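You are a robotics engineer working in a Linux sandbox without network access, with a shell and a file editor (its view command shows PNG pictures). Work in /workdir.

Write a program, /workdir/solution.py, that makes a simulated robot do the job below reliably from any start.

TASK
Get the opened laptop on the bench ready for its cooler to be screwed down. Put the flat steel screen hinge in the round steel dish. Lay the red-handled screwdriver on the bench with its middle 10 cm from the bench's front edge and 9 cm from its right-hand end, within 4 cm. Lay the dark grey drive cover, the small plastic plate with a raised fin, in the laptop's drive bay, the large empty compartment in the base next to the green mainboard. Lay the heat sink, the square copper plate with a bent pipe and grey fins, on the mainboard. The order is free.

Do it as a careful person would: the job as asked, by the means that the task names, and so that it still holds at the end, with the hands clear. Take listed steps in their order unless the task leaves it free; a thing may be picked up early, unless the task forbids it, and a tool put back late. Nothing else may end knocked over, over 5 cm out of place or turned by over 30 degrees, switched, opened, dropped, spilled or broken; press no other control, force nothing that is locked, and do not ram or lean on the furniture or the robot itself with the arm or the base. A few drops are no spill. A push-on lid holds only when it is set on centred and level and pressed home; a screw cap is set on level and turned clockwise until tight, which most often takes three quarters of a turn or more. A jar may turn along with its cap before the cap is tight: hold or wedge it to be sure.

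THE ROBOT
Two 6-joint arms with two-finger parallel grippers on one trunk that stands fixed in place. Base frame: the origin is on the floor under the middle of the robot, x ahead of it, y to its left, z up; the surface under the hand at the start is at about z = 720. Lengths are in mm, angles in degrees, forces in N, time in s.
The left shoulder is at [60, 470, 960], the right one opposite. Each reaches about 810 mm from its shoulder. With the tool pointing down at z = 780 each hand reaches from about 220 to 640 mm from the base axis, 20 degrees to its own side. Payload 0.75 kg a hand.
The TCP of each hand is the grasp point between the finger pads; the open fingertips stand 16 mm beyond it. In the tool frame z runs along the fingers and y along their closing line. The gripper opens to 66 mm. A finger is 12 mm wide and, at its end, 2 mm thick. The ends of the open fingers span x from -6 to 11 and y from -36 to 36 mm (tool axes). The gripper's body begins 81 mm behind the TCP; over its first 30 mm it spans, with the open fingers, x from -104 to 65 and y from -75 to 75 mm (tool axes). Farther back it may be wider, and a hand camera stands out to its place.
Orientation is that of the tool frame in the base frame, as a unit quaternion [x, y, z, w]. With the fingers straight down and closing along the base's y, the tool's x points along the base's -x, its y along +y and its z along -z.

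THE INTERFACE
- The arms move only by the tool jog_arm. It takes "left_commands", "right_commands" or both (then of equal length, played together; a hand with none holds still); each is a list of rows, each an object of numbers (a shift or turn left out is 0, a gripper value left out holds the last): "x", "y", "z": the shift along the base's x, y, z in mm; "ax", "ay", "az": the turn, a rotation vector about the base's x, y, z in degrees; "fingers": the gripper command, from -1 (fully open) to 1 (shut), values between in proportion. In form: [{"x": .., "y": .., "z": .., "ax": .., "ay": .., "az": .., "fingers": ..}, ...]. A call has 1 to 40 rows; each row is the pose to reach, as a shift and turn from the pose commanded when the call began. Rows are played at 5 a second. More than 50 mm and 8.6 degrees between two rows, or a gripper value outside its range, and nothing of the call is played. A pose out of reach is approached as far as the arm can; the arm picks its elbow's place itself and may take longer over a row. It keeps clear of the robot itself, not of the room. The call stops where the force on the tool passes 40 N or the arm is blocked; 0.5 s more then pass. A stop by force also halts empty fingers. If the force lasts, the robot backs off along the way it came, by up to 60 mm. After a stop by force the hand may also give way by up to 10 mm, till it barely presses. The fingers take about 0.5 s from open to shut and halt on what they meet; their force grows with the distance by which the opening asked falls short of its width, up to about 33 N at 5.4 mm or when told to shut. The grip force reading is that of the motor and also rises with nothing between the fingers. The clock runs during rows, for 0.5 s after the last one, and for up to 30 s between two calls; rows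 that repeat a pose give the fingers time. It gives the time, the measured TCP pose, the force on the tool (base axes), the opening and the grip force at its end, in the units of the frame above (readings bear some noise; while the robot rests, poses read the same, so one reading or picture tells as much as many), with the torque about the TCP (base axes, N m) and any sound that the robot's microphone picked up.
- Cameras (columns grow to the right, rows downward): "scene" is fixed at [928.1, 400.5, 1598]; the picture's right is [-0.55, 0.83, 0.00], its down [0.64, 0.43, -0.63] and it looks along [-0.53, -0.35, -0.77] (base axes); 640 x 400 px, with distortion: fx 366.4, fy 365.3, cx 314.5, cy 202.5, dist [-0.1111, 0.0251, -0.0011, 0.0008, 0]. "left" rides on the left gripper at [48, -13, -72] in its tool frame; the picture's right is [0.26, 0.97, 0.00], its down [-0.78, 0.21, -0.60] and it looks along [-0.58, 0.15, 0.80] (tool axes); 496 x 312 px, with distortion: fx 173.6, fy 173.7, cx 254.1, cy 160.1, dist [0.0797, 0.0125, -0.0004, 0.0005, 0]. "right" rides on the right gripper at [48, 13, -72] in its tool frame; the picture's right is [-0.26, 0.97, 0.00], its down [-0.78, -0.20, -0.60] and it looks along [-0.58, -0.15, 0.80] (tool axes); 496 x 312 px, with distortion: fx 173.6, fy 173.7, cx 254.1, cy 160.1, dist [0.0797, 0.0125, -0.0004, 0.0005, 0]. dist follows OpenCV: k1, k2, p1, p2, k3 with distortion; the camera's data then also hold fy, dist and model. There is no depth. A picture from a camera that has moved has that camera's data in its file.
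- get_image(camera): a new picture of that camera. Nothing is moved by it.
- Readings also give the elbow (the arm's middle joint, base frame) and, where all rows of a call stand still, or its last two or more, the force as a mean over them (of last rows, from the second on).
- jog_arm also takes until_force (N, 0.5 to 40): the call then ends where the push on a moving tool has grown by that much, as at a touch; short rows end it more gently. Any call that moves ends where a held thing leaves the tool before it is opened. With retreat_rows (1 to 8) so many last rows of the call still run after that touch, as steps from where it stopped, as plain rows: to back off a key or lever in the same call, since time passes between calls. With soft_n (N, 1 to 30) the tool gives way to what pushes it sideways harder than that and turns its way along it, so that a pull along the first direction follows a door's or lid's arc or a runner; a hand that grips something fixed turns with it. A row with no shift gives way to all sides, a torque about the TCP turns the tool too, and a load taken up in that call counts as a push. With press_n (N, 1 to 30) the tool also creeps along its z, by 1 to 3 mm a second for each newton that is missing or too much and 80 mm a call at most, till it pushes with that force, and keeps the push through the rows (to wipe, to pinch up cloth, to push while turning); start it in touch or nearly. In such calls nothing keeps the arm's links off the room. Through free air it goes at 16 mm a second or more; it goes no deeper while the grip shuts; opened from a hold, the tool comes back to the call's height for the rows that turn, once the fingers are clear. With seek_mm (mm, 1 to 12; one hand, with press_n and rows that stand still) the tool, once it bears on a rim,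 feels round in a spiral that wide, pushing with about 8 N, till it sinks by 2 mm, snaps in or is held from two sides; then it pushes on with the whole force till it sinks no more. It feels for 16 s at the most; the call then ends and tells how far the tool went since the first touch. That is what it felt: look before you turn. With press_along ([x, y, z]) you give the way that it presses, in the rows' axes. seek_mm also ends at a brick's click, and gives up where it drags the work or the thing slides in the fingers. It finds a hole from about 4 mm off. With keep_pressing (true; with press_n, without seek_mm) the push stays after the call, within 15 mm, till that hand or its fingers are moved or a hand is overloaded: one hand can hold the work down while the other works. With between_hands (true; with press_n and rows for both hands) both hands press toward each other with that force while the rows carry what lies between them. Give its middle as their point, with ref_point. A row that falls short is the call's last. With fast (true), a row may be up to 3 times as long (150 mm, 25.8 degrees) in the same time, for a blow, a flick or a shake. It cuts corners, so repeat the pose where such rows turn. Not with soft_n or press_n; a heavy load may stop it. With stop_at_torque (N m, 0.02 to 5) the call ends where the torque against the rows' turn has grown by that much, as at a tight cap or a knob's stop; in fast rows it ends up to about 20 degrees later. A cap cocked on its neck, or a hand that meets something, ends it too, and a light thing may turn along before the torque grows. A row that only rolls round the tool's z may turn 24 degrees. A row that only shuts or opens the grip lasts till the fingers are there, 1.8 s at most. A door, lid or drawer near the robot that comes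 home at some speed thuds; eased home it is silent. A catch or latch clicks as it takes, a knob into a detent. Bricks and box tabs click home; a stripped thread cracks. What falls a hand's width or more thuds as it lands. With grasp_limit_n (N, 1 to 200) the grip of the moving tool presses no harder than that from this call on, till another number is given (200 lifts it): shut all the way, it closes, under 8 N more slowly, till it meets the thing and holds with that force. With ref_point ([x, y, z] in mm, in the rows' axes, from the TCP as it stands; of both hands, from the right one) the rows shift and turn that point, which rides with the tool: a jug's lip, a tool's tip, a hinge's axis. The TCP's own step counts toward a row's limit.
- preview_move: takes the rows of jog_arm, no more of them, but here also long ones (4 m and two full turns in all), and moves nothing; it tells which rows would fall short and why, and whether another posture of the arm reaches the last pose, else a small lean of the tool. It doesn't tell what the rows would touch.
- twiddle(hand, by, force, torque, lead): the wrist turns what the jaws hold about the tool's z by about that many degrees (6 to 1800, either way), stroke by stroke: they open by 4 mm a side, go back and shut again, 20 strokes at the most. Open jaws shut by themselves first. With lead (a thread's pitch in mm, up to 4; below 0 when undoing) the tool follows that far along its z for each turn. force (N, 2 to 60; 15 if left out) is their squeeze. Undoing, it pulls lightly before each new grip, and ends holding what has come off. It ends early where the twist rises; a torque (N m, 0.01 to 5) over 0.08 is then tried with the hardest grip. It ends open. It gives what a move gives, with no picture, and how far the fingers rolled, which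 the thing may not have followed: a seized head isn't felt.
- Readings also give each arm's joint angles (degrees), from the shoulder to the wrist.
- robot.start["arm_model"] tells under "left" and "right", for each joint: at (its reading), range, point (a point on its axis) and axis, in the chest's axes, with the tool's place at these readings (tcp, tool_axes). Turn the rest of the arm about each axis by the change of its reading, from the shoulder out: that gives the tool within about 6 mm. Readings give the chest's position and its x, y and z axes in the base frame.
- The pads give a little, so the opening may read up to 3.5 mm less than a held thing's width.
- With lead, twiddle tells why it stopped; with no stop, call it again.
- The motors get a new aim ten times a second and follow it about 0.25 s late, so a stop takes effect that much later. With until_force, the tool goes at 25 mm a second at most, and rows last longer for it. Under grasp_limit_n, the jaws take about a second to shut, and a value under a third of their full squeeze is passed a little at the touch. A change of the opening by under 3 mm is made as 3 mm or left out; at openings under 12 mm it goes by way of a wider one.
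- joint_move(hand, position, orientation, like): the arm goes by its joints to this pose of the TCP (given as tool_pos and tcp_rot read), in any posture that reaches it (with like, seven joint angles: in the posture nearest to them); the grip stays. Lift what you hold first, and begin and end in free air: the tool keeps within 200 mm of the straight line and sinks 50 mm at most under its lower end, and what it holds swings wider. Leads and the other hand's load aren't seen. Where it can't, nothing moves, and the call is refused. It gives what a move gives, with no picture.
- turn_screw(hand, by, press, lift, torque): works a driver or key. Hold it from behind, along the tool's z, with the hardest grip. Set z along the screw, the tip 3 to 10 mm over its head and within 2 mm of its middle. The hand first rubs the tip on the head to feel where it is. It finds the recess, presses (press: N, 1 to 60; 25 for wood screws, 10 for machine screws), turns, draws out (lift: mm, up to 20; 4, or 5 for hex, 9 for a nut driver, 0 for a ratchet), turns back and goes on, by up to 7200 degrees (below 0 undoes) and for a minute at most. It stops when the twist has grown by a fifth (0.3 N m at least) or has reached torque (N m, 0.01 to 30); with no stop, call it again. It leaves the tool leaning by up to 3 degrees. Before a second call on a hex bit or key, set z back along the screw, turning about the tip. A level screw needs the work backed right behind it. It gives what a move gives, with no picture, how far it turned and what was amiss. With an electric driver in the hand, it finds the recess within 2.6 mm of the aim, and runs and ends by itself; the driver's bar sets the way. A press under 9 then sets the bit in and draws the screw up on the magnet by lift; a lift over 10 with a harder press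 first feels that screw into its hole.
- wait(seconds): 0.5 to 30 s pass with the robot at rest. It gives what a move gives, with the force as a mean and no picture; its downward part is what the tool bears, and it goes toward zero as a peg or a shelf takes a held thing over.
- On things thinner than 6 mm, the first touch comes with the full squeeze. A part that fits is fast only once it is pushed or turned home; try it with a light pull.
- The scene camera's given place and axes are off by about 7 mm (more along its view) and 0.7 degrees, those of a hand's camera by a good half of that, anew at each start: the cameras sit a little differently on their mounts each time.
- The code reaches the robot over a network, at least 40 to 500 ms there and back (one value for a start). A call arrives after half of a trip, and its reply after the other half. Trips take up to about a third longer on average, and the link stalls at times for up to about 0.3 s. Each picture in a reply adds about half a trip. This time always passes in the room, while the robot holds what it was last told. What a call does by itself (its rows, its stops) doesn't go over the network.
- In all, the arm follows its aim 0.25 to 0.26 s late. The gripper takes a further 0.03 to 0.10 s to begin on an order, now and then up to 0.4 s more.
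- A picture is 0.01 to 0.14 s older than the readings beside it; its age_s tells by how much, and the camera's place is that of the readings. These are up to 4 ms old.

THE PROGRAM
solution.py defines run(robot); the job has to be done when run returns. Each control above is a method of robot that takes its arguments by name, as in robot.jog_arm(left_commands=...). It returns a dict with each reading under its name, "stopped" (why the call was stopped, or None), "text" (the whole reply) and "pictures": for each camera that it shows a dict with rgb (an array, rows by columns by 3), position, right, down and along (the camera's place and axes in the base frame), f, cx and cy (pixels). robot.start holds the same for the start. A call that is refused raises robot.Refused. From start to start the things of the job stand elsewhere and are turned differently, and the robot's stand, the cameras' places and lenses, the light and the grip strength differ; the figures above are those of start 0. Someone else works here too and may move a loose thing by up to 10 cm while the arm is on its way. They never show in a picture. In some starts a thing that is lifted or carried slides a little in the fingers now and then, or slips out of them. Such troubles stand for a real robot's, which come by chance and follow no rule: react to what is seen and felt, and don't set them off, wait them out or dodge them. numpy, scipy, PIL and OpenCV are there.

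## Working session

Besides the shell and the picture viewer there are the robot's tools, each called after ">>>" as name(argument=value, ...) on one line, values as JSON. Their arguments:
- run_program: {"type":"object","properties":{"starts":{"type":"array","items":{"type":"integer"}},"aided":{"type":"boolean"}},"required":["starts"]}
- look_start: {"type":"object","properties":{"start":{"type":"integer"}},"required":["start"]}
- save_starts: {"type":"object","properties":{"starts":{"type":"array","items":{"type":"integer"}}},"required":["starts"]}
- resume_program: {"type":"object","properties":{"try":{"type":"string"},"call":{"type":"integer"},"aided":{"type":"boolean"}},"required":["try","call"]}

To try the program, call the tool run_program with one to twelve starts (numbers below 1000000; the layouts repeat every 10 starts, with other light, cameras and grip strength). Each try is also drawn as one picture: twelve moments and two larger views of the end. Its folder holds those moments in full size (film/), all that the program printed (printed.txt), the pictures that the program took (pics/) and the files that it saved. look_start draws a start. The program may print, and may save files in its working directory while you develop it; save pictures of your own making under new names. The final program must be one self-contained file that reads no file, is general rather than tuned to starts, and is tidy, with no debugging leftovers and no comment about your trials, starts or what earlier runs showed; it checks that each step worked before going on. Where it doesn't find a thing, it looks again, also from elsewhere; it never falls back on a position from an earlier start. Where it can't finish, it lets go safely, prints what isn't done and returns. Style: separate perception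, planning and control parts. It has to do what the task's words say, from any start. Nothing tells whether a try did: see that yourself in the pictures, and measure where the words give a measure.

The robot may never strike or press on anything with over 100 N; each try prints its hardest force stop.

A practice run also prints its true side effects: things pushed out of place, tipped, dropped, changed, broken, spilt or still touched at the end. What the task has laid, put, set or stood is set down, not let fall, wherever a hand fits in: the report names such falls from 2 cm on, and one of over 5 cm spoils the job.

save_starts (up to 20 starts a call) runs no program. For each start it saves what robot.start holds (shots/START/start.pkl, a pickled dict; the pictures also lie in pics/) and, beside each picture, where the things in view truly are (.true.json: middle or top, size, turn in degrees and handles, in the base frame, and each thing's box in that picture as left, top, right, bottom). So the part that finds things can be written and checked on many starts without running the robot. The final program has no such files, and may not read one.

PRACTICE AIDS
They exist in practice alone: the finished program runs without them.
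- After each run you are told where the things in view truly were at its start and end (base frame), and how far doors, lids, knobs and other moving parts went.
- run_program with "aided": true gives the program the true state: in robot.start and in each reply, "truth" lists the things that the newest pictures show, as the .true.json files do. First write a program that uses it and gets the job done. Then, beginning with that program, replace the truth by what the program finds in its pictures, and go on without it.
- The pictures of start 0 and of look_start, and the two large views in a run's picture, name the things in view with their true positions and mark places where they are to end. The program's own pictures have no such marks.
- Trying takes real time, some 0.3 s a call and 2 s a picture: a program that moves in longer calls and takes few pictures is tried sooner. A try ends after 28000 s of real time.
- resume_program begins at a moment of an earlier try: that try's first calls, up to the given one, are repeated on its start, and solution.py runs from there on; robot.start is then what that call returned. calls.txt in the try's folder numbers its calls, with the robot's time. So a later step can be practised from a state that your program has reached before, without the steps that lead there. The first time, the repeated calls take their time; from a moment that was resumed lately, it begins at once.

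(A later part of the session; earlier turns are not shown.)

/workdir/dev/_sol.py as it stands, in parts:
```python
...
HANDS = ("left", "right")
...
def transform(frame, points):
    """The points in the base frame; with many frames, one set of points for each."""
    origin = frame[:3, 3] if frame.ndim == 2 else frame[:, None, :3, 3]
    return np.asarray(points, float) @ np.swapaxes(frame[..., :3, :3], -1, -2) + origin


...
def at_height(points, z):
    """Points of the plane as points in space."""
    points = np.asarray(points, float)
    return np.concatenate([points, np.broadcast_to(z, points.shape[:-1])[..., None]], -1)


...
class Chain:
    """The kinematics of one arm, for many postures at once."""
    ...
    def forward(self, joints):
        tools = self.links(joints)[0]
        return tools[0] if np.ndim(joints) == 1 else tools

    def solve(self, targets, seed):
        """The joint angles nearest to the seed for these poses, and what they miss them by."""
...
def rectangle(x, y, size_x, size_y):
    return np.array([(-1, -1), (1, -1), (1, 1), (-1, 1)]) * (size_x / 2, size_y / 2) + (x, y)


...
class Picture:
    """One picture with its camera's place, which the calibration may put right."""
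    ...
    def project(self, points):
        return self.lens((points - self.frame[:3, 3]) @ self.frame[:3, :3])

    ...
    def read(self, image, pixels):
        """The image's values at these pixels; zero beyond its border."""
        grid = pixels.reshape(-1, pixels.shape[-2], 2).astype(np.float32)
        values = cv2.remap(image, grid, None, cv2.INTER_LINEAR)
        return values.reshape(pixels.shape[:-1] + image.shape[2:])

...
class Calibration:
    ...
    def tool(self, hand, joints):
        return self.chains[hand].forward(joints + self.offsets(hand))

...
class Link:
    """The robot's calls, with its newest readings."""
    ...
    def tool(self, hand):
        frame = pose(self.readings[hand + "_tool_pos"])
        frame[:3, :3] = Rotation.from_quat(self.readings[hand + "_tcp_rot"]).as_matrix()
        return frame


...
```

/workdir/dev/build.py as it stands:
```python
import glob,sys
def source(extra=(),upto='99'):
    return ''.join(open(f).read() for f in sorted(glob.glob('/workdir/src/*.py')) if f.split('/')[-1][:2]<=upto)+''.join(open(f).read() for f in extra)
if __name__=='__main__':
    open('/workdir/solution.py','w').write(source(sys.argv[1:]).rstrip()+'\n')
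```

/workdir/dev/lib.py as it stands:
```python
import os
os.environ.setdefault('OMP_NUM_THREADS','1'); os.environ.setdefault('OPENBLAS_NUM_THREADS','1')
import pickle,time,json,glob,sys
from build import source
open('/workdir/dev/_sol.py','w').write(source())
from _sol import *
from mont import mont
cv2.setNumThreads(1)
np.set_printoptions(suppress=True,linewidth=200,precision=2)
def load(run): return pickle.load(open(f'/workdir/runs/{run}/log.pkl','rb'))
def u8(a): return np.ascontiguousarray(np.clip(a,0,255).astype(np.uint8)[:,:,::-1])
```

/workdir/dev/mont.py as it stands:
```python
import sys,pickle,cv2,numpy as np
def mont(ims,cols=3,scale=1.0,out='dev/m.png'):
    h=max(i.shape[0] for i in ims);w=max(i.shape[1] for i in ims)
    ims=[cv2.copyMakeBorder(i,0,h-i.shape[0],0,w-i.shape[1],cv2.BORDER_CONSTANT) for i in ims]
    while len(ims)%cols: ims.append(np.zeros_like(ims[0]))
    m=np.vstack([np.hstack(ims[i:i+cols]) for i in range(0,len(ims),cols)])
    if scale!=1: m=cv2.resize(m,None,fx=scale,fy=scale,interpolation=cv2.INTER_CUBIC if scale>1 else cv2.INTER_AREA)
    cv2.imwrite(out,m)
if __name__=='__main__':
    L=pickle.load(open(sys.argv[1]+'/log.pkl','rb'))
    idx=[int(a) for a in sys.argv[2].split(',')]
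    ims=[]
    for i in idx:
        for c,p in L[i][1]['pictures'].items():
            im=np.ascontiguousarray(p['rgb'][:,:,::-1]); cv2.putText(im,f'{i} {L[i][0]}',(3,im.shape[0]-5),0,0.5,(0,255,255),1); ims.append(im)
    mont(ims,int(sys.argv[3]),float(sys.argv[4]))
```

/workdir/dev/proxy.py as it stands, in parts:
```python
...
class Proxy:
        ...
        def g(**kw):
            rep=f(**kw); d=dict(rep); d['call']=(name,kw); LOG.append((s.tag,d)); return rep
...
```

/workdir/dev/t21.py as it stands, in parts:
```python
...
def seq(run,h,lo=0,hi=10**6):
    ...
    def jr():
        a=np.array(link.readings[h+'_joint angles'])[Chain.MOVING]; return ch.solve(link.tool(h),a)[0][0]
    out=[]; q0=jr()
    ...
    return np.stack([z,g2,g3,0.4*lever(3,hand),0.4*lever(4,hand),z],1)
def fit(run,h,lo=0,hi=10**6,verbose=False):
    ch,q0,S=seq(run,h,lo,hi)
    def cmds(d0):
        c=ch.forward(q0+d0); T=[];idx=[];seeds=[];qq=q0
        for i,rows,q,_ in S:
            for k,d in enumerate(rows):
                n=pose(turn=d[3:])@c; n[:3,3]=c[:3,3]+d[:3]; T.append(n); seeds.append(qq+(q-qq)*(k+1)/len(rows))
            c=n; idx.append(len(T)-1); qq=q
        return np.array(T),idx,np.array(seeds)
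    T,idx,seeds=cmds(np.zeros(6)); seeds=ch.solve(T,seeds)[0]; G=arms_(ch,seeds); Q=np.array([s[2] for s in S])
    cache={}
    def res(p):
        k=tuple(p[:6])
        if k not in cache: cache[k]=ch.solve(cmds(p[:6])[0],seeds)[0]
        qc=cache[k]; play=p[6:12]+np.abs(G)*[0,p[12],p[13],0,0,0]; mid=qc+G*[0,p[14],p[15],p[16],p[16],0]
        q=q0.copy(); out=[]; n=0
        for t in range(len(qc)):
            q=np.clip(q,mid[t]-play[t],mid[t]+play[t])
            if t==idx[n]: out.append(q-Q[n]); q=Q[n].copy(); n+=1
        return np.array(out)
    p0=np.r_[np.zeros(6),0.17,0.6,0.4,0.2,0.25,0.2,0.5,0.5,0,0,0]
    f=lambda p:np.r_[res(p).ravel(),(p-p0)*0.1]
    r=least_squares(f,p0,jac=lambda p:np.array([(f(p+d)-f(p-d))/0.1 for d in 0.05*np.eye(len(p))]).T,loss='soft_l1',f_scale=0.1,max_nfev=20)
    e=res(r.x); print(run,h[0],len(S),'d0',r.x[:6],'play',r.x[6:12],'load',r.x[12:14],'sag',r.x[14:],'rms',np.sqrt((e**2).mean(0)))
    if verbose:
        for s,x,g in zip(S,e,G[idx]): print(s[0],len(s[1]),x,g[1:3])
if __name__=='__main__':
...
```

View /workdir/dev/m.png

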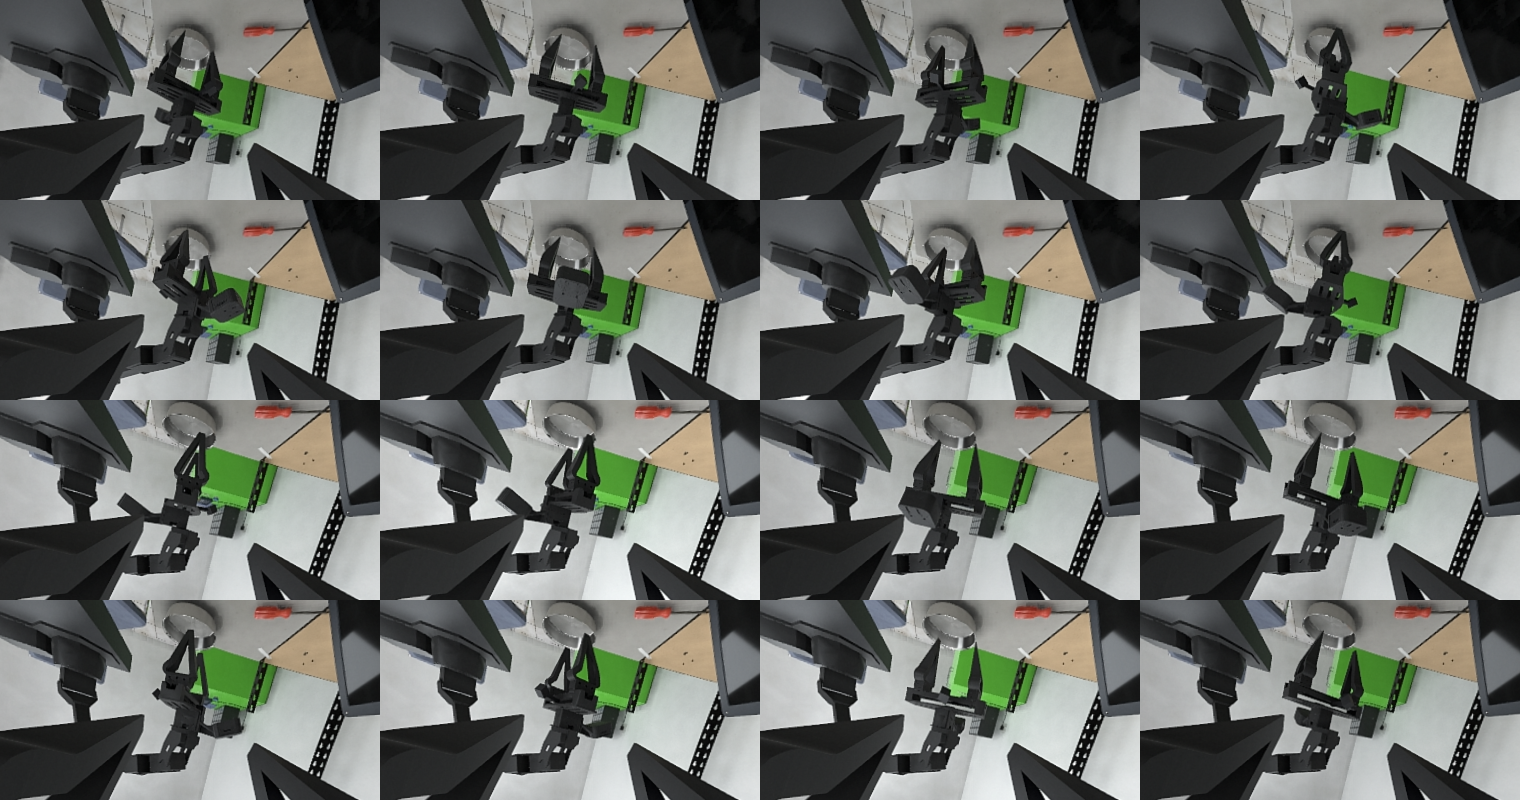

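```bash
cd /workdir/dev; cat > t33.py <<'E'
from lib import *
L=load('008_start0'); st=L[0][1]
G=[i for i,(t,r) in enumerate(L) if t=='grip' and 'q' in r]
xs=np.arange(-130,91,2.); ys=np.arange(-100,101,2.); zs=np.arange(-260,25,2.)
X=np.stack(np.meshgrid(xs,ys,zs,indexing='ij'),-1).reshape(len(xs)*len(ys),len(zs),3)
miss=np.zeros(X.shape[:2])
for i in G:
    r=L[i][1]; p=Picture(r['pictures']['left']); p.frame=r['frame']
    m=cv2.dilate((p.rgb.max(2)<100).astype(np.float32),np.ones((2,2)))
    u=p.project(transform(r['tools']['right'],X)); miss+=p.read(1-m,u)>0.5
V=(miss<=1).reshape(len(xs),len(ys),len(zs))
for z in range(10,-250,-12):
    s=V[:,:,int((z+260)/2)]
    def ext(sel):
        a,b=np.nonzero(s&sel[:,None]); return '-' if len(a)==0 else f'x {xs[a].min():.0f}..{xs[a].max():.0f} y {ys[b].min():.0f}..{ys[b].max():.0f}'
    a,b=np.nonzero(s&(np.abs(ys)>45)[None]); 
    print(z,'| back',ext(xs<-40),'| mid',ext(abs(xs)<=40),'| front',ext(xs>40),'| wings','-' if len(a)==0 else (xs[a].min(),xs[a].max()))
ims=[cv2.resize((255-np.clip(V.sum(k).T*12+V.any(k).T*60,0,255)).astype(np.uint8),None,fx=4,fy=4,interpolation=0) for k in (1,0,2)]
mont([cv2.cvtColor(i,cv2.COLOR_GRAY2BGR) for i in ims],3,1,'m.png')
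class R: start=st
link=Link(R)
for h in HANDS:
    ch=Chain(st['arm_model'][h],st['chest position']); D=[]
    for t,r in L[1:50]:
        if 'left_tool_pos' in r and h+'_commands' in r['call'][1]:
            link.readings=r; a=np.array(r[h+'_joint angles'])[Chain.MOVING]; D.append(np.r_[ch.solve(link.tool(h),a)[0][0]-a,a[2],ch.forward(a)[:3,3]-link.tool(h)[:3,3]])
    print(np.array(D)[:14])
print(st['arm_model']['right'])
E
python3 t33.py
```

```text
10 | back - | mid x -6..12 y -40..40 | front - | wings -
-2 | back - | mid x -10..16 y -44..46 | front - | wings (np.float64(-2.0), np.float64(-2.0))
-14 | back - | mid x -16..18 y -50..50 | front - | wings (np.float64(-14.0), np.float64(16.0))
-26 | back - | mid x -20..22 y -54..56 | front - | wings (np.float64(-20.0), np.float64(22.0))
-38 | back - | mid x -26..24 y -60..60 | front - | wings (np.float64(-26.0), np.float64(24.0))
-50 | back - | mid x -30..34 y -60..62 | front - | wings (np.float64(-30.0), np.float64(34.0))
-62 | back - | mid x -30..28 y -64..64 | front - | wings (np.float64(-30.0), np.float64(28.0))
-74 | back - | mid x -22..38 y -76..76 | front x 42..58 y 4..24 | wings (np.float64(-22.0), np.float64(30.0))
-86 | back - | mid x -40..40 y -80..80 | front x 42..62 y -20..32 | wings (np.float64(-28.0), np.float64(34.0))
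-98 | back x -106..-90 y -22..22 | mid x -40..30 y -76..76 | front - | wings (np.float64(-28.0), np.float64(24.0))
-110 | back x -116..-42 y -30..38 | mid x -40..16 y -22..28 | front - | wings -
-122 | back x -108..-42 y -36..44 | mid x -40..16 y -30..34 | front - | wings -
-134 | back x -84..-42 y -24..24 | mid x -40..20 y -28..22 | front - | wings -
-146 | back - | mid x -20..22 y -22..22 | front - | wings -
-158 | back - | mid x -24..26 y -24..26 | front - | wings -
-170 | back - | mid x -26..26 y -26..26 | front - | wings -
-182 | back - | mid x -28..28 y -28..28 | front - | wings -
-194 | back - | mid x -32..32 y -30..32 | front - | wings -
-206 | back - | mid x -30..30 y -30..30 | front - | wings -
-218 | back - | mid x -18..18 y -18..18 | front - | wings -
-230 | back - | mid - | front - | wings -
-242 | back - | mid - | front - | wings -
[[ 0.01  0.04 -0.1   0.03  0.1  -0.02 61.8   0.09  0.17 -0.19]
 [ 0.05  0.1  -0.21 -0.07  0.17  0.15 61.9   0.    0.29 -0.13]
 [ 0.01  0.02 -0.14 -0.06  0.05  0.07 62.6  -0.36  0.27 -0.52]
 [ 0.01 -0.05  0.02  0.01  0.04  0.14 75.9   0.18 -0.05 -0.31]
 [-0.03  0.07 -0.05  0.06 -0.08  0.01 76.   -0.37  0.29  0.31]
 [ 0.07  0.07 -0.17 -0.08  0.22  0.05 67.3   0.29  0.17 -0.16]
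 [-0.01 -0.02 -0.01  0.06  0.02  0.1  67.8   0.09  0.06 -0.19]
 [-0.02  0.09 -0.17  0.12  0.08 -0.12 68.   -0.11  0.46  0.01]
 [ 0.03  0.06 -0.11  0.07  0.11 -0.07 80.4   0.22  0.42 -0.11]
 [ 0.02 -0.   -0.13 -0.03  0.09  0.02 80.5  -0.18  0.32 -0.62]
 [-0.03  0.12 -0.21 -0.05  0.18  0.03 66.8  -0.41 -0.07  0.13]
 [ 0.03  0.03 -0.13 -0.03  0.02  0.09 66.1  -0.19  0.54 -0.33]
 [ 0.02  0.04 -0.02 -0.04  0.01  0.09 65.9   0.05  0.04  0.25]
 [-0.04  0.06 -0.15  0.06  0.07 -0.12 77.   -0.43  0.21 -0.14]]
[[  0.01   0.01   0.02  -0.08  -0.02   0.   114.1   -0.01   0.21   0.15]
 [ -0.01  -0.24   0.52  -0.    -0.34  -0.05  30.2    0.05   0.22   0.27]
 [ -0.02  -0.01   0.11  -0.06  -0.08  -0.06  26.9   -0.31   0.31   0.51]
 [  0.01  -0.12   0.31   0.01  -0.19  -0.    27.3    0.26   0.04   0.43]
 [ -0.01   0.03   0.01  -0.02   0.1   -0.06  48.2    0.18   0.46   0.41]
 [ -0.04  -0.03  -0.01   0.05  -0.    -0.09  50.4   -0.24   0.06  -0.29]
 [  0.02  -0.06   0.05   0.02  -0.02   0.04  58.8    0.21  -0.08  -0.3 ]
 [ -0.04   0.02   0.04  -0.04  -0.04   0.03  59.2   -0.35   0.37   0.38]
 [ -0.04  -0.05   0.1   -0.12  -0.07   0.1   59.7   -0.56   0.55   0.01]
 [  0.01  -0.06   0.06  -0.09   0.02   0.12  47.9   -0.04   0.3   -0.28]
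 [ -0.01  -0.    -0.13  -0.03   0.19  -0.09  47.6   -0.06   0.21  -0.69]
 [ -0.03  -0.05   0.04  -0.01  -0.06   0.04  46.1   -0.33   0.08  -0.27]
 [ -0.09  -0.06   0.18   0.09  -0.01  -0.07  39.7   -0.18   0.8    0.3 ]
 [ -0.01  -0.05   0.15   0.06  -0.02  -0.08  40.5    0.3    0.33   0.26]]
{'at': [51.71, 16.0, 0.0, 78.17, 0.01, 86.65, 51.64], 'range': [[-175.0, 175.0], [-104.0, 70.0], [0.0, 0.0], [2.0, 178.0], [-175.0, 175.0], [-105.0, 126.0], [-175.0, 175.0]], 'point': [[60.0, -470.0, -48.1], [60.0, -470.0, 0.0], [60.0, -470.0, 0.0], [146.7, -360.2, 272.0], [270.3, -203.6, 257.4], [332.1, -125.3, 250.2], [331.2, -126.5, 145.4]], 'axis': [[0.0, 0.0, 1.0], [-0.7848, 0.6197, 0.0], [0.0, 0.0, 0.0], [-0.7848, 0.6197, 0.0], [0.618, 0.7828, -0.0727], [-0.7848, 0.6197, 0.0002], [-0.009, -0.0111, -0.9999]], 'slides': [False, False, False, False, False, False, False], 'tcp': [330.4, -127.5, 50.4], 'tool_axes': [[-1.0, -0.0003, 0.0082], [-0.0004, 0.9999, -0.0111], [-0.0082, -0.0111, -0.9999]]}
```

View /workdir/dev/m.png

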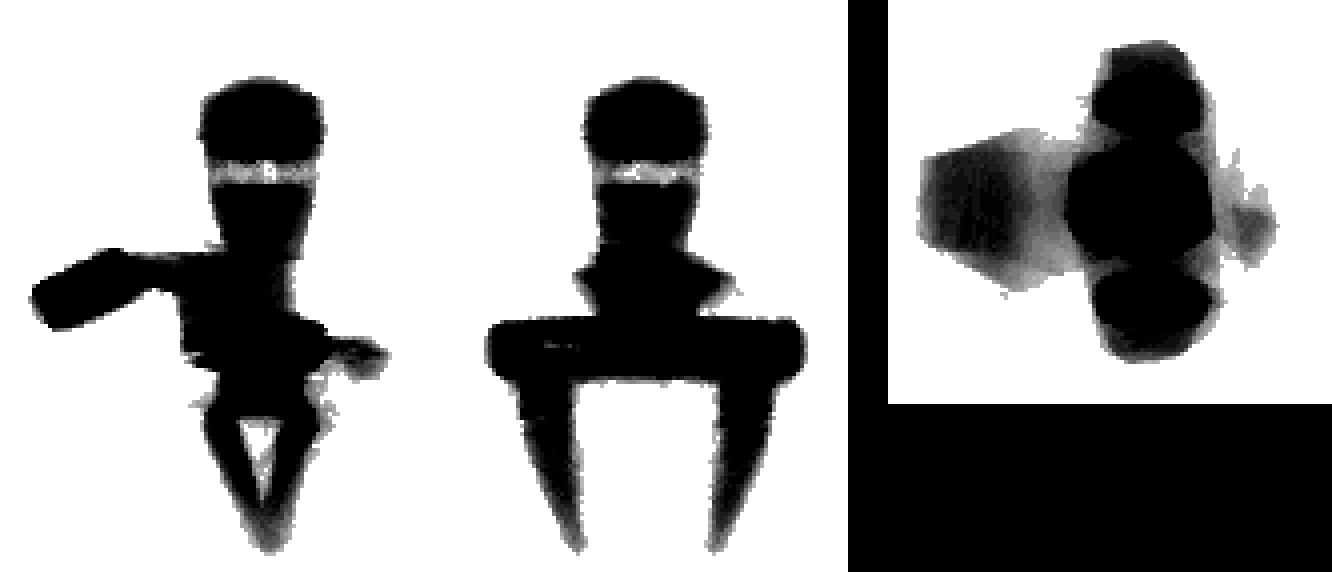

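```bash
cd /workdir/dev; sed -i "s/; return ch.solve(link.tool(h),a)\[0\]\[0\]/; return a/" t21.py; python3 - <<'E'
s=open('t21.py').read()
s=s.replace("out.append(q-Q[n]); q=Q[n].copy(); n+=1","out.append(q-Q[n]); LEAD.append((mid[t]-Q[n],Q[n]-(Q[n-1] if n else q0))); q=Q[n].copy(); n+=1").replace("q=q0.copy(); out=[]; n=0","q=q0.copy(); out=[]; n=0; LEAD.clear()").replace("def fit(","LEAD=[]\ndef fit(")
s=s.replace("for s,x,g in zip(S,e,G[idx]): print(s[0],len(s[1]),x,g[1:3])","for s,x,g,l in zip(S,e,G[idx],LEAD): print(s[0],len(s[1]),'err',x[[1,2,4]],'lead',l[0][[1,2,4]],'dq',l[1][[1,2,4]],g[1].round(2))")
open('t21.py','w').write(s)
E
cat > t32.py <<'E'
from t21 import *
for h in HANDS: fit('008_start0',h,0,50,True)
fit('007_start2','left',0,31); fit('007_start2','right',0,256)
E
python3 t32.py
```

```text
008_start0 l 19 d0 [-0.03 -0.92 -0.15  0.13 -0.05 -0.01] play [0.17 0.6  0.22 0.13 0.21 0.19] load [0.75 0.52] sag [1.74 0.73 0.71] rms [0.09 0.13 0.19 0.13 0.16 0.14]
2 8 err [ 0.27  0.07 -0.53] lead [ 1.56 -0.38 -0.74] dq [ 27.5 -10.9 -16.8] 0.93
3 1 err [-0.1   0.01 -0.11] lead [-0.64  0.47 -0.32] dq [ 0.1  0.1 -1.2] 0.92
4 1 err [ 0.   -0.26  0.1 ] lead [-0.98  0.19  0.27] dq [ 0.   0.7 -0.1] 0.91
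6 10 err [-0.01  0.01 -0.05] lead [-1.27  0.46 -0.26] dq [ -2.2  13.3 -11.9] 0.87
7 1 err [ 0.23 -0.1   0.15] lead [-1.03 -0.55 -0.06] dq [-0.5  0.1 -0.2] 0.88
9 20 err [-0.17  0.19 -0.09] lead [ 1.13 -0.25  0.12] dq [ 6.8 -8.7  4.2] 0.93
10 1 err [ 0.   -0.32  0.07] lead [-0.92  0.12 -0.14] dq [ 0.   0.5 -0.5] 0.92
11 1 err [ 0.1 -0.2  0. ] lead [-0.82  0.11 -0.14] dq [-0.1  0.2  0. ] 0.92
13 9 err [ 0.19 -0.21  0.13] lead [-1.03  0.23  0.34] dq [-12.2  12.4   1. ] 0.83
14 1 err [ 0.   -0.1   0.13] lead [-1.16  0.13  0.34] dq [0.  0.1 0. ] 0.83
16 8 err [ 0.2  -0.36  0.33] lead [ 1.51 -0.81  0.12] dq [ 13.4 -13.7  -3.9] 0.94
17 1 err [-0.11  0.15 -0.01] lead [ 1.2  -0.29  0.2 ] dq [ 0.8 -0.7  0.4] 0.94
18 1 err [ 0.    0.38 -0.1 ] lead [-0.9   0.83  0.1 ] dq [ 0.  -0.2  0.1] 0.94
20 13 err [-0.2   0.08  0.11] lead [-1.45  0.52 -0.1 ] dq [-7.3 11.1 -7.3] 0.88
21 1 err [-0.07  0.   -0.03] lead [-1.33 -0.39  0.18] dq [-0.6  0.   0.2] 0.88
22 1 err [ 0.1  -0.2   0.07] lead [ 0.78 -0.64  0.28] dq [-0.1 -0.1  0.1] 0.88
24 13 err [-0.04  0.14 -0.05] lead [-1.02  0.58  0.16] dq [-40.5  36.3   8.2] 0.51
48 20 err [-0.05  0.07  0.01] lead [-0.94  0.51 -0.2 ] dq [ 0.5  3.8 -4.5] 0.5
49 1 err [ 0.   -0.06  0.08] lead [-0.94  0.38  0.29] dq [0.  0.2 0. ] 0.5
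008_start0 r 18 d0 [ 0.03 -0.97  0.11 -0.01 -0.25  0.12] play [0.21 0.25 0.3  0.16 0.59 0.25] load [1.21 0.99] sag [1.65 0.26 0.18] rms [0.07 0.26 0.49 0.11 0.33 0.11]
1 11 err [ 0.07 -0.42  0.45] lead [ 0.93  0.29 -0.13] dq [-17.6  35.9 -19.1] 0.52
25 16 err [ 0.26 -0.76  0.15] lead [ 1.74 -1.5   0.74] dq [ 58.5 -83.9  25.1] 1.03
26 1 err [ 0.1  -0.27 -0.08] lead [ 1.59 -1.02  0.5 ] dq [ 1.5 -3.3  2.1] 1.03
27 1 err [-0.4 -0.4  0.3] lead [-1.07 -0.24  0.16] dq [ 0.4  0.4 -0.3] 1.02
29 9 err [-0.23  0.56 -0.4 ] lead [-1.67  1.3  -0.99] dq [ -6.6  20.9 -14.3] 0.98
30 1 err [-0.04  0.1  -0.08] lead [-1.47  0.84 -0.66] dq [-0.9  2.2 -1.9] 0.98
32 18 err [-0.05  0.28 -0.21] lead [-1.46  1.02 -0.8 ] dq [ -2.2   8.4 -13.7] 0.97
33 1 err [-0.11  0.43 -0.36] lead [-1.52  1.17 -0.94] dq [-0.1  0.4 -0.3] 0.97
34 1 err [-0.05  0.1  -0.19] lead [-1.46  0.84 -0.77] dq [-0.2  0.5 -0.3] 0.97
36 7 err [-0.17  0.25 -0.46] lead [ 1.26 -0.49  0.13] dq [  0.7 -11.8  25.4] 0.98
37 1 err [ 0.29 -0.59  0.03] lead [ 1.72 -1.32  0.62] dq [ 0.4 -0.3  0.1] 0.98
38 1 err [-0.2   0.25 -0.64] lead [ 1.24 -0.48 -0.06] dq [ 0.9 -1.5  1. ] 0.98
40 9 err [-0.41  0.92 -0.28] lead [ 1.08  0.18 -0.86] dq [ 8.9 -6.4 -9.8] 1.03
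41 1 err [ 0.   -0.41  0.21] lead [-1.14  0.34 -0.38] dq [ 0.   0.8 -0.9] 1.02
42 1 err [ 0.72 -1.    0.2 ] lead [-0.76 -0.58  0.36] dq [-0.8  1.  -0.2] 1.02
44 20 err [ 0.2  -0.44  0.3 ] lead [-1.23  0.31 -0.29] dq [-7.9 11.7 -8.2] 0.98
46 14 err [ 0.04 -0.2  -0.33] lead [-1.21  0.53  0.25] dq [-21.   24.1   1.3] 0.83
47 1 err [ 0.06 -0.07 -0.5 ] lead [-1.18  0.66 -0.24] dq [-0.1  0.3  0.5] 0.82
007_start2 l 22 d0 [ 0.02 -0.67 -0.24  0.03 -0.27 -0.  ] play [0.13 0.49 0.63 0.17 0.25 0.24] load [ 0.83 -0.3 ] sag [1.26 1.52 0.37] rms [0.06 0.08 0.19 0.14 0.18 0.22]
007_start2 r 61 d0 [-0.   -1.04 -0.24 -0.09  0.    0.04] play [0.2  0.79 0.58 0.17 0.34 0.28] load [ 0.43 -0.43] sag [1.79 0.5  3.5 ] rms [0.06 0.1  0.22 0.21 0.23 0.23]
```

```bash
cd /workdir/dev; cat > t34.py <<'E'
from lib import *
ims=[]
for s in (0,3,5,8):
    st=pickle.load(open(f'../shots/{s}/start.pkl','rb')); p=Picture(st['pictures']['scene']); im=u8(255*(p.rgb/255)**0.6)
    for z,c in ((833,(0,0,255)),(793,(255,0,0))):
        r=at_height(rectangle(30,0,300,1180),z); pts=np.linspace(r,np.roll(r,-1,0),20,axis=1).reshape(-1,3)
        cv2.polylines(im,[p.project(pts).round().astype(np.int32)],True,c,1)
    ims.append(im)
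mont(ims,2,1.1,'m.png')
E
python3 t34.py
```

```text
(no output)
```

View /workdir/dev/m.png

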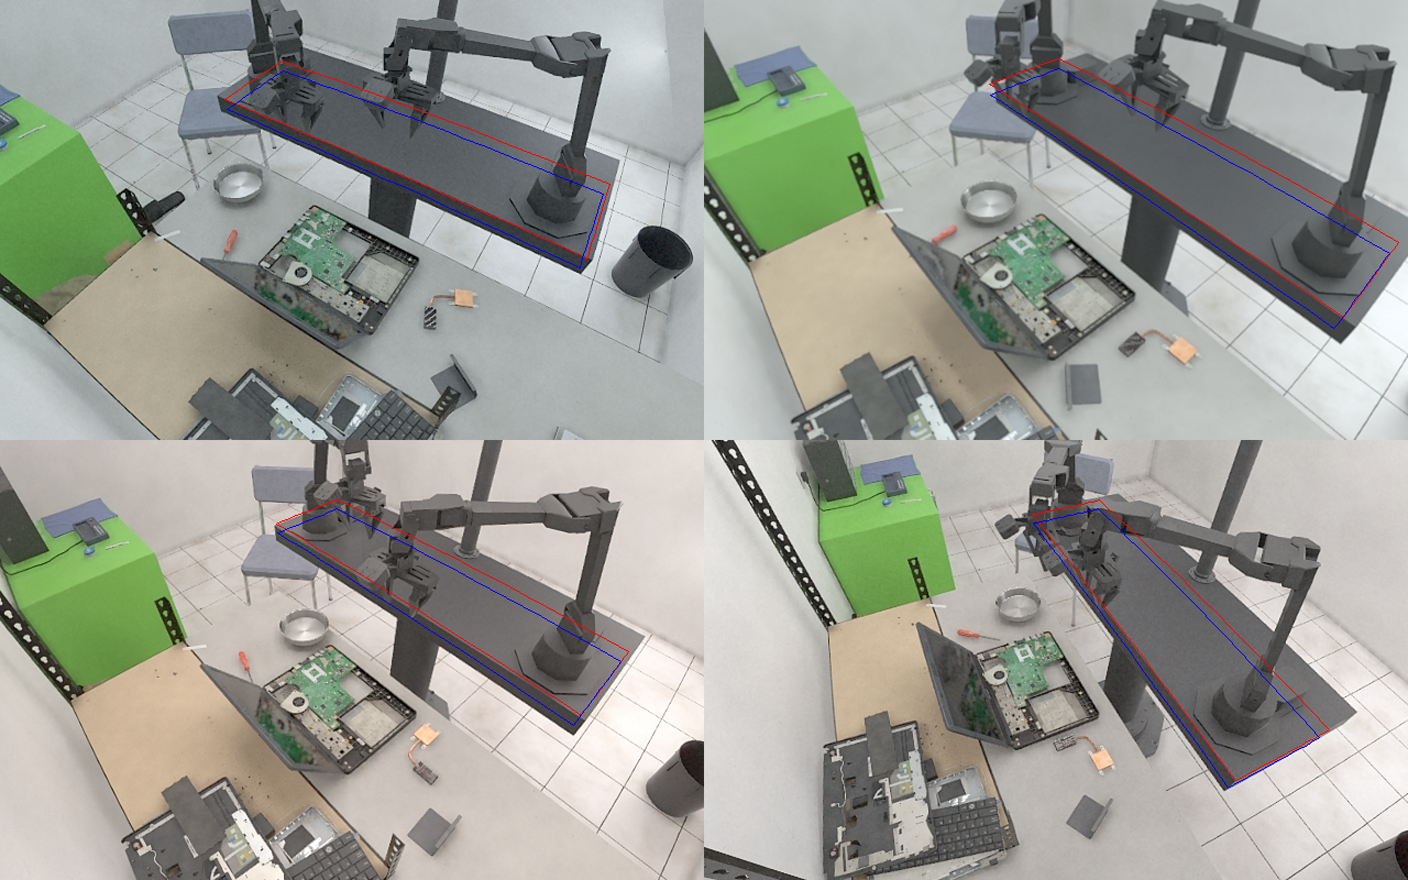

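```bash
cd /workdir; ls; ls src dev; wc -l src/*; cat src/00_head.py src/10_geometry.py
```

```text
__pycache__
dev
pics
runs
shots
solution.py
src
start0
dev:
P007.pkl
T1.png
T3.png
T4.png
_sol.py
base.py
base2.py
build.py
fm_005_start0_left.npy
fm_005_start0_right.npy
fm_005_start18_left.npy
fm_005_start18_right.npy
fm_005_start2_left.npy
fm_005_start2_right.npy
fm_005_start9_left.npy
fm_005_start9_right.npy
gauge.npy
geo.py
kin.py
lib.py
m.png
m0.png
m1.png
m2.png
mont.py
proxy.py
t1.py
t10.py
t11.py
t12.py
t13.py
t2.py
t20.py
t21.py
t22.py
t23.py
t24.py
t25.py
t26.py
t27.py
t28.py
t29.py
t3.py
t30.py
t31.py
t32.py
t33.py
t34.py
t4.py
t5.py
t6.py
t7.py
t8.py
t9.py
views.pkl
views1.pkl
views2.pkl
views3.pkl
views4.pkl
x1.py
x2.py

src:
00_head.py
10_geometry.py
20_shapes.py
21_things.py
30_picture.py
31_board.py
32_outline.py
33_calib.py
60_arm.py
   20 src/00_head.py
  147 src/10_geometry.py
   33 src/20_shapes.py
   28 src/21_things.py
  111 src/30_picture.py
  113 src/31_board.py
  100 src/32_outline.py
   69 src/33_calib.py
  119 src/60_arm.py
  740 total
"""Get the opened laptop ready for its cooler.

The hinge goes into the dish, the screwdriver to its place near the bench's corner, the drive
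cover into the drive bay and the heat sink onto the mainboard.

Parts of this file: geometry, shapes of the things, perception, planning, control, the job.
Lengths are in mm and angles in degrees; a pose is a 4 x 4 matrix in the base frame.
"""
import copy
from dataclasses import dataclass

import cv2
import numpy as np
from scipy.optimize import least_squares
from scipy.spatial.transform import Rotation

HANDS = ("left", "right")
BENCH_Z = 720.0


# ======================================================================================
# Geometry
# ======================================================================================

def pose(position=(0, 0, 0), turn=(0, 0, 0)):
    """The pose with this position and rotation vector; rows of them give as many poses."""
    position, turn = np.broadcast_arrays(position, turn)
    result = np.tile(np.eye(4), turn.shape[:-1] + (1, 1))
    result[..., :3, :3] = Rotation.from_rotvec(np.radians(turn)).as_matrix()
    result[..., :3, 3] = position
    return result


def flat_pose(x, y, yaw, z=BENCH_Z):
    return pose((x, y, z), (0, 0, yaw))


def shifted(base, shift):
    """The pose moved along the base's axes."""
    return pose(shift) @ base


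def inverse(poses):
    return np.linalg.inv(poses)


def transform(frame, points):
    """The points in the base frame; with many frames, one set of points for each."""
    origin = frame[:3, 3] if frame.ndim == 2 else frame[:, None, :3, 3]
    return np.asarray(points, float) @ np.swapaxes(frame[..., :3, :3], -1, -2) + origin


def turn_of(poses):
    return Rotation.from_matrix(poses[..., :3, :3]).as_rotvec(degrees=True)


def yaw_of(frame):
    return np.degrees(np.arctan2(frame[1, 0], frame[0, 0]))


def wrap(angle, period=360.0):
    return (angle + period / 2) % period - period / 2


def norm(vectors):
    return np.linalg.norm(vectors, axis=-1)


def at_height(points, z):
    """Points of the plane as points in space."""
    points = np.asarray(points, float)
    return np.concatenate([points, np.broadcast_to(z, points.shape[:-1])[..., None]], -1)


def tool_down(position, yaw=0.0, lean=0.0, roll=0.0):
    """A tool pose with the fingers down; lean tips them away from the hand's camera."""
    return (pose(position, (0, 0, yaw)) @ pose(turn=(roll, 0, 0)) @ pose(turn=(0, 180 - lean, 0)))


class Chain:
    """The kinematics of one arm, for many postures at once."""

    MOVING = [0, 1, 3, 4, 5, 6]

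    def __init__(self, model, chest):
        self.home = np.array(model["at"])[self.MOVING]
        self.limits = np.array(model["range"])[self.MOVING]
        self.points = np.array(model["point"])[self.MOVING] + chest
        axes = np.array(model["axis"])[self.MOVING]
        self.axes = axes / norm(axes)[:, None]
        self.cross = np.cross(np.eye(3), self.axes[:, None])
        self.tool = pose(np.add(model["tcp"], chest))
        self.tool[:3, :3] = Rotation.from_matrix(np.transpose(model["tool_axes"])).as_matrix()

    def links(self, joints):
        """The tool's poses, and a point and the direction of each joint's axis."""
        angles = np.radians(np.atleast_2d(joints) - self.home)[..., None, None]
        steps = np.zeros(angles.shape[:2] + (4, 4))
        turns = (np.eye(3) + np.sin(angles) * self.cross
                 + (1 - np.cos(angles)) * (self.cross @ self.cross))
        steps[..., :3, :3] = turns
        steps[..., :3, 3] = self.points - (turns @ self.points[..., None])[..., 0]
        steps[..., 3, 3] = 1
        for joint in range(1, 6):
            steps[:, joint] = steps[:, joint - 1] @ steps[:, joint]
        points = (steps[..., :3, :3] @ self.points[..., None])[..., 0] + steps[..., :3, 3]
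        axes = (steps[..., :3, :3] @ self.axes[..., None])[..., 0]
        return steps[:, 5] @ self.tool, points, axes

    def forward(self, joints):
        tools = self.links(joints)[0]
        return tools[0] if np.ndim(joints) == 1 else tools

    def solve(self, targets, seed):
        """The joint angles nearest to the seed for these poses, and what they miss them by."""
        targets = np.reshape(targets, (-1, 4, 4))
        joints = np.broadcast_to(seed, (len(targets), 6)).astype(float)
        for _ in range(25):
            tools, points, axes = self.links(joints)
            twist = np.radians(turn_of(targets @ inverse(tools)))
            error = np.hstack([targets[:, :3, 3] - tools[:, :3, 3], 200 * twist])
            if norm(error).max() < 0.01:
                break
            rates = np.concatenate([np.cross(axes, tools[:, None, :3, 3] - points), 200 * axes], 2)
            normal = rates @ rates.transpose(0, 2, 1) + 20 * np.eye(6)
            step = np.degrees(np.linalg.solve(normal, rates @ error[..., None])[..., 0])
            joints = joints + step / np.maximum(1, np.abs(step).max(1, keepdims=True) / 25)
        return joints, norm(error)

    def posture(self, targets):
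        """The same, in the arm's usual posture with the elbow up and the fingers down."""
        targets = np.reshape(targets, (-1, 4, 4))
        seeds = np.tile(self.home, (len(targets), 1))
        bearings = [np.degrees(np.arctan2(*(place - self.points[0]).T[1::-1]))
                    for place in (targets[:, :3, 3], self.tool[:3, 3])]
        seeds[:, 0] += (bearings[0] - bearings[1]) * np.sign(self.axes[0, 2])
        turn = targets @ inverse(self.forward(seeds))
        seeds[:, 5] += np.degrees(np.arctan2(turn[:, 1, 0], turn[:, 0, 0])) * np.sign(self.axes[5, 2])
        joints, misses = self.solve(targets, seeds)
        return wrap(joints), misses

    def line(self, start, end, step):
        """Postures on the way: the TCP goes straight and eases in, the hand turns with the joints."""
        first, last = self.forward([start, end])[:, :3, 3]
        count = int(1.25 * max(norm(last - first) / step, np.abs(end - start).max() / 7)) + 1
        shares = np.arange(1, count + 1)[:, None] / count
        shares = (shares + np.sin(shares * np.pi / 2) ** 2) / 2
        seeds = start + shares * (end - start)
        poses = self.forward(seeds)
        poses[:, :3, 3] = first + shares * (last - first)
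        return self.solve(poses, seeds)[0]


def convex_order(points):
    """The indices of the corners of these points' hull in the plane, anticlockwise."""
    return cv2.convexHull(np.float32(points), returnPoints=False)[:, 0]


def rectangle(x, y, size_x, size_y):
    return np.array([(-1, -1), (1, -1), (1, 1), (-1, 1)]) * (size_x / 2, size_y / 2) + (x, y)


def circle(radius, count=24):
    angles = np.linspace(0, 2 * np.pi, count, endpoint=False)
    return radius * np.stack([np.cos(angles), np.sin(angles)], -1)
```

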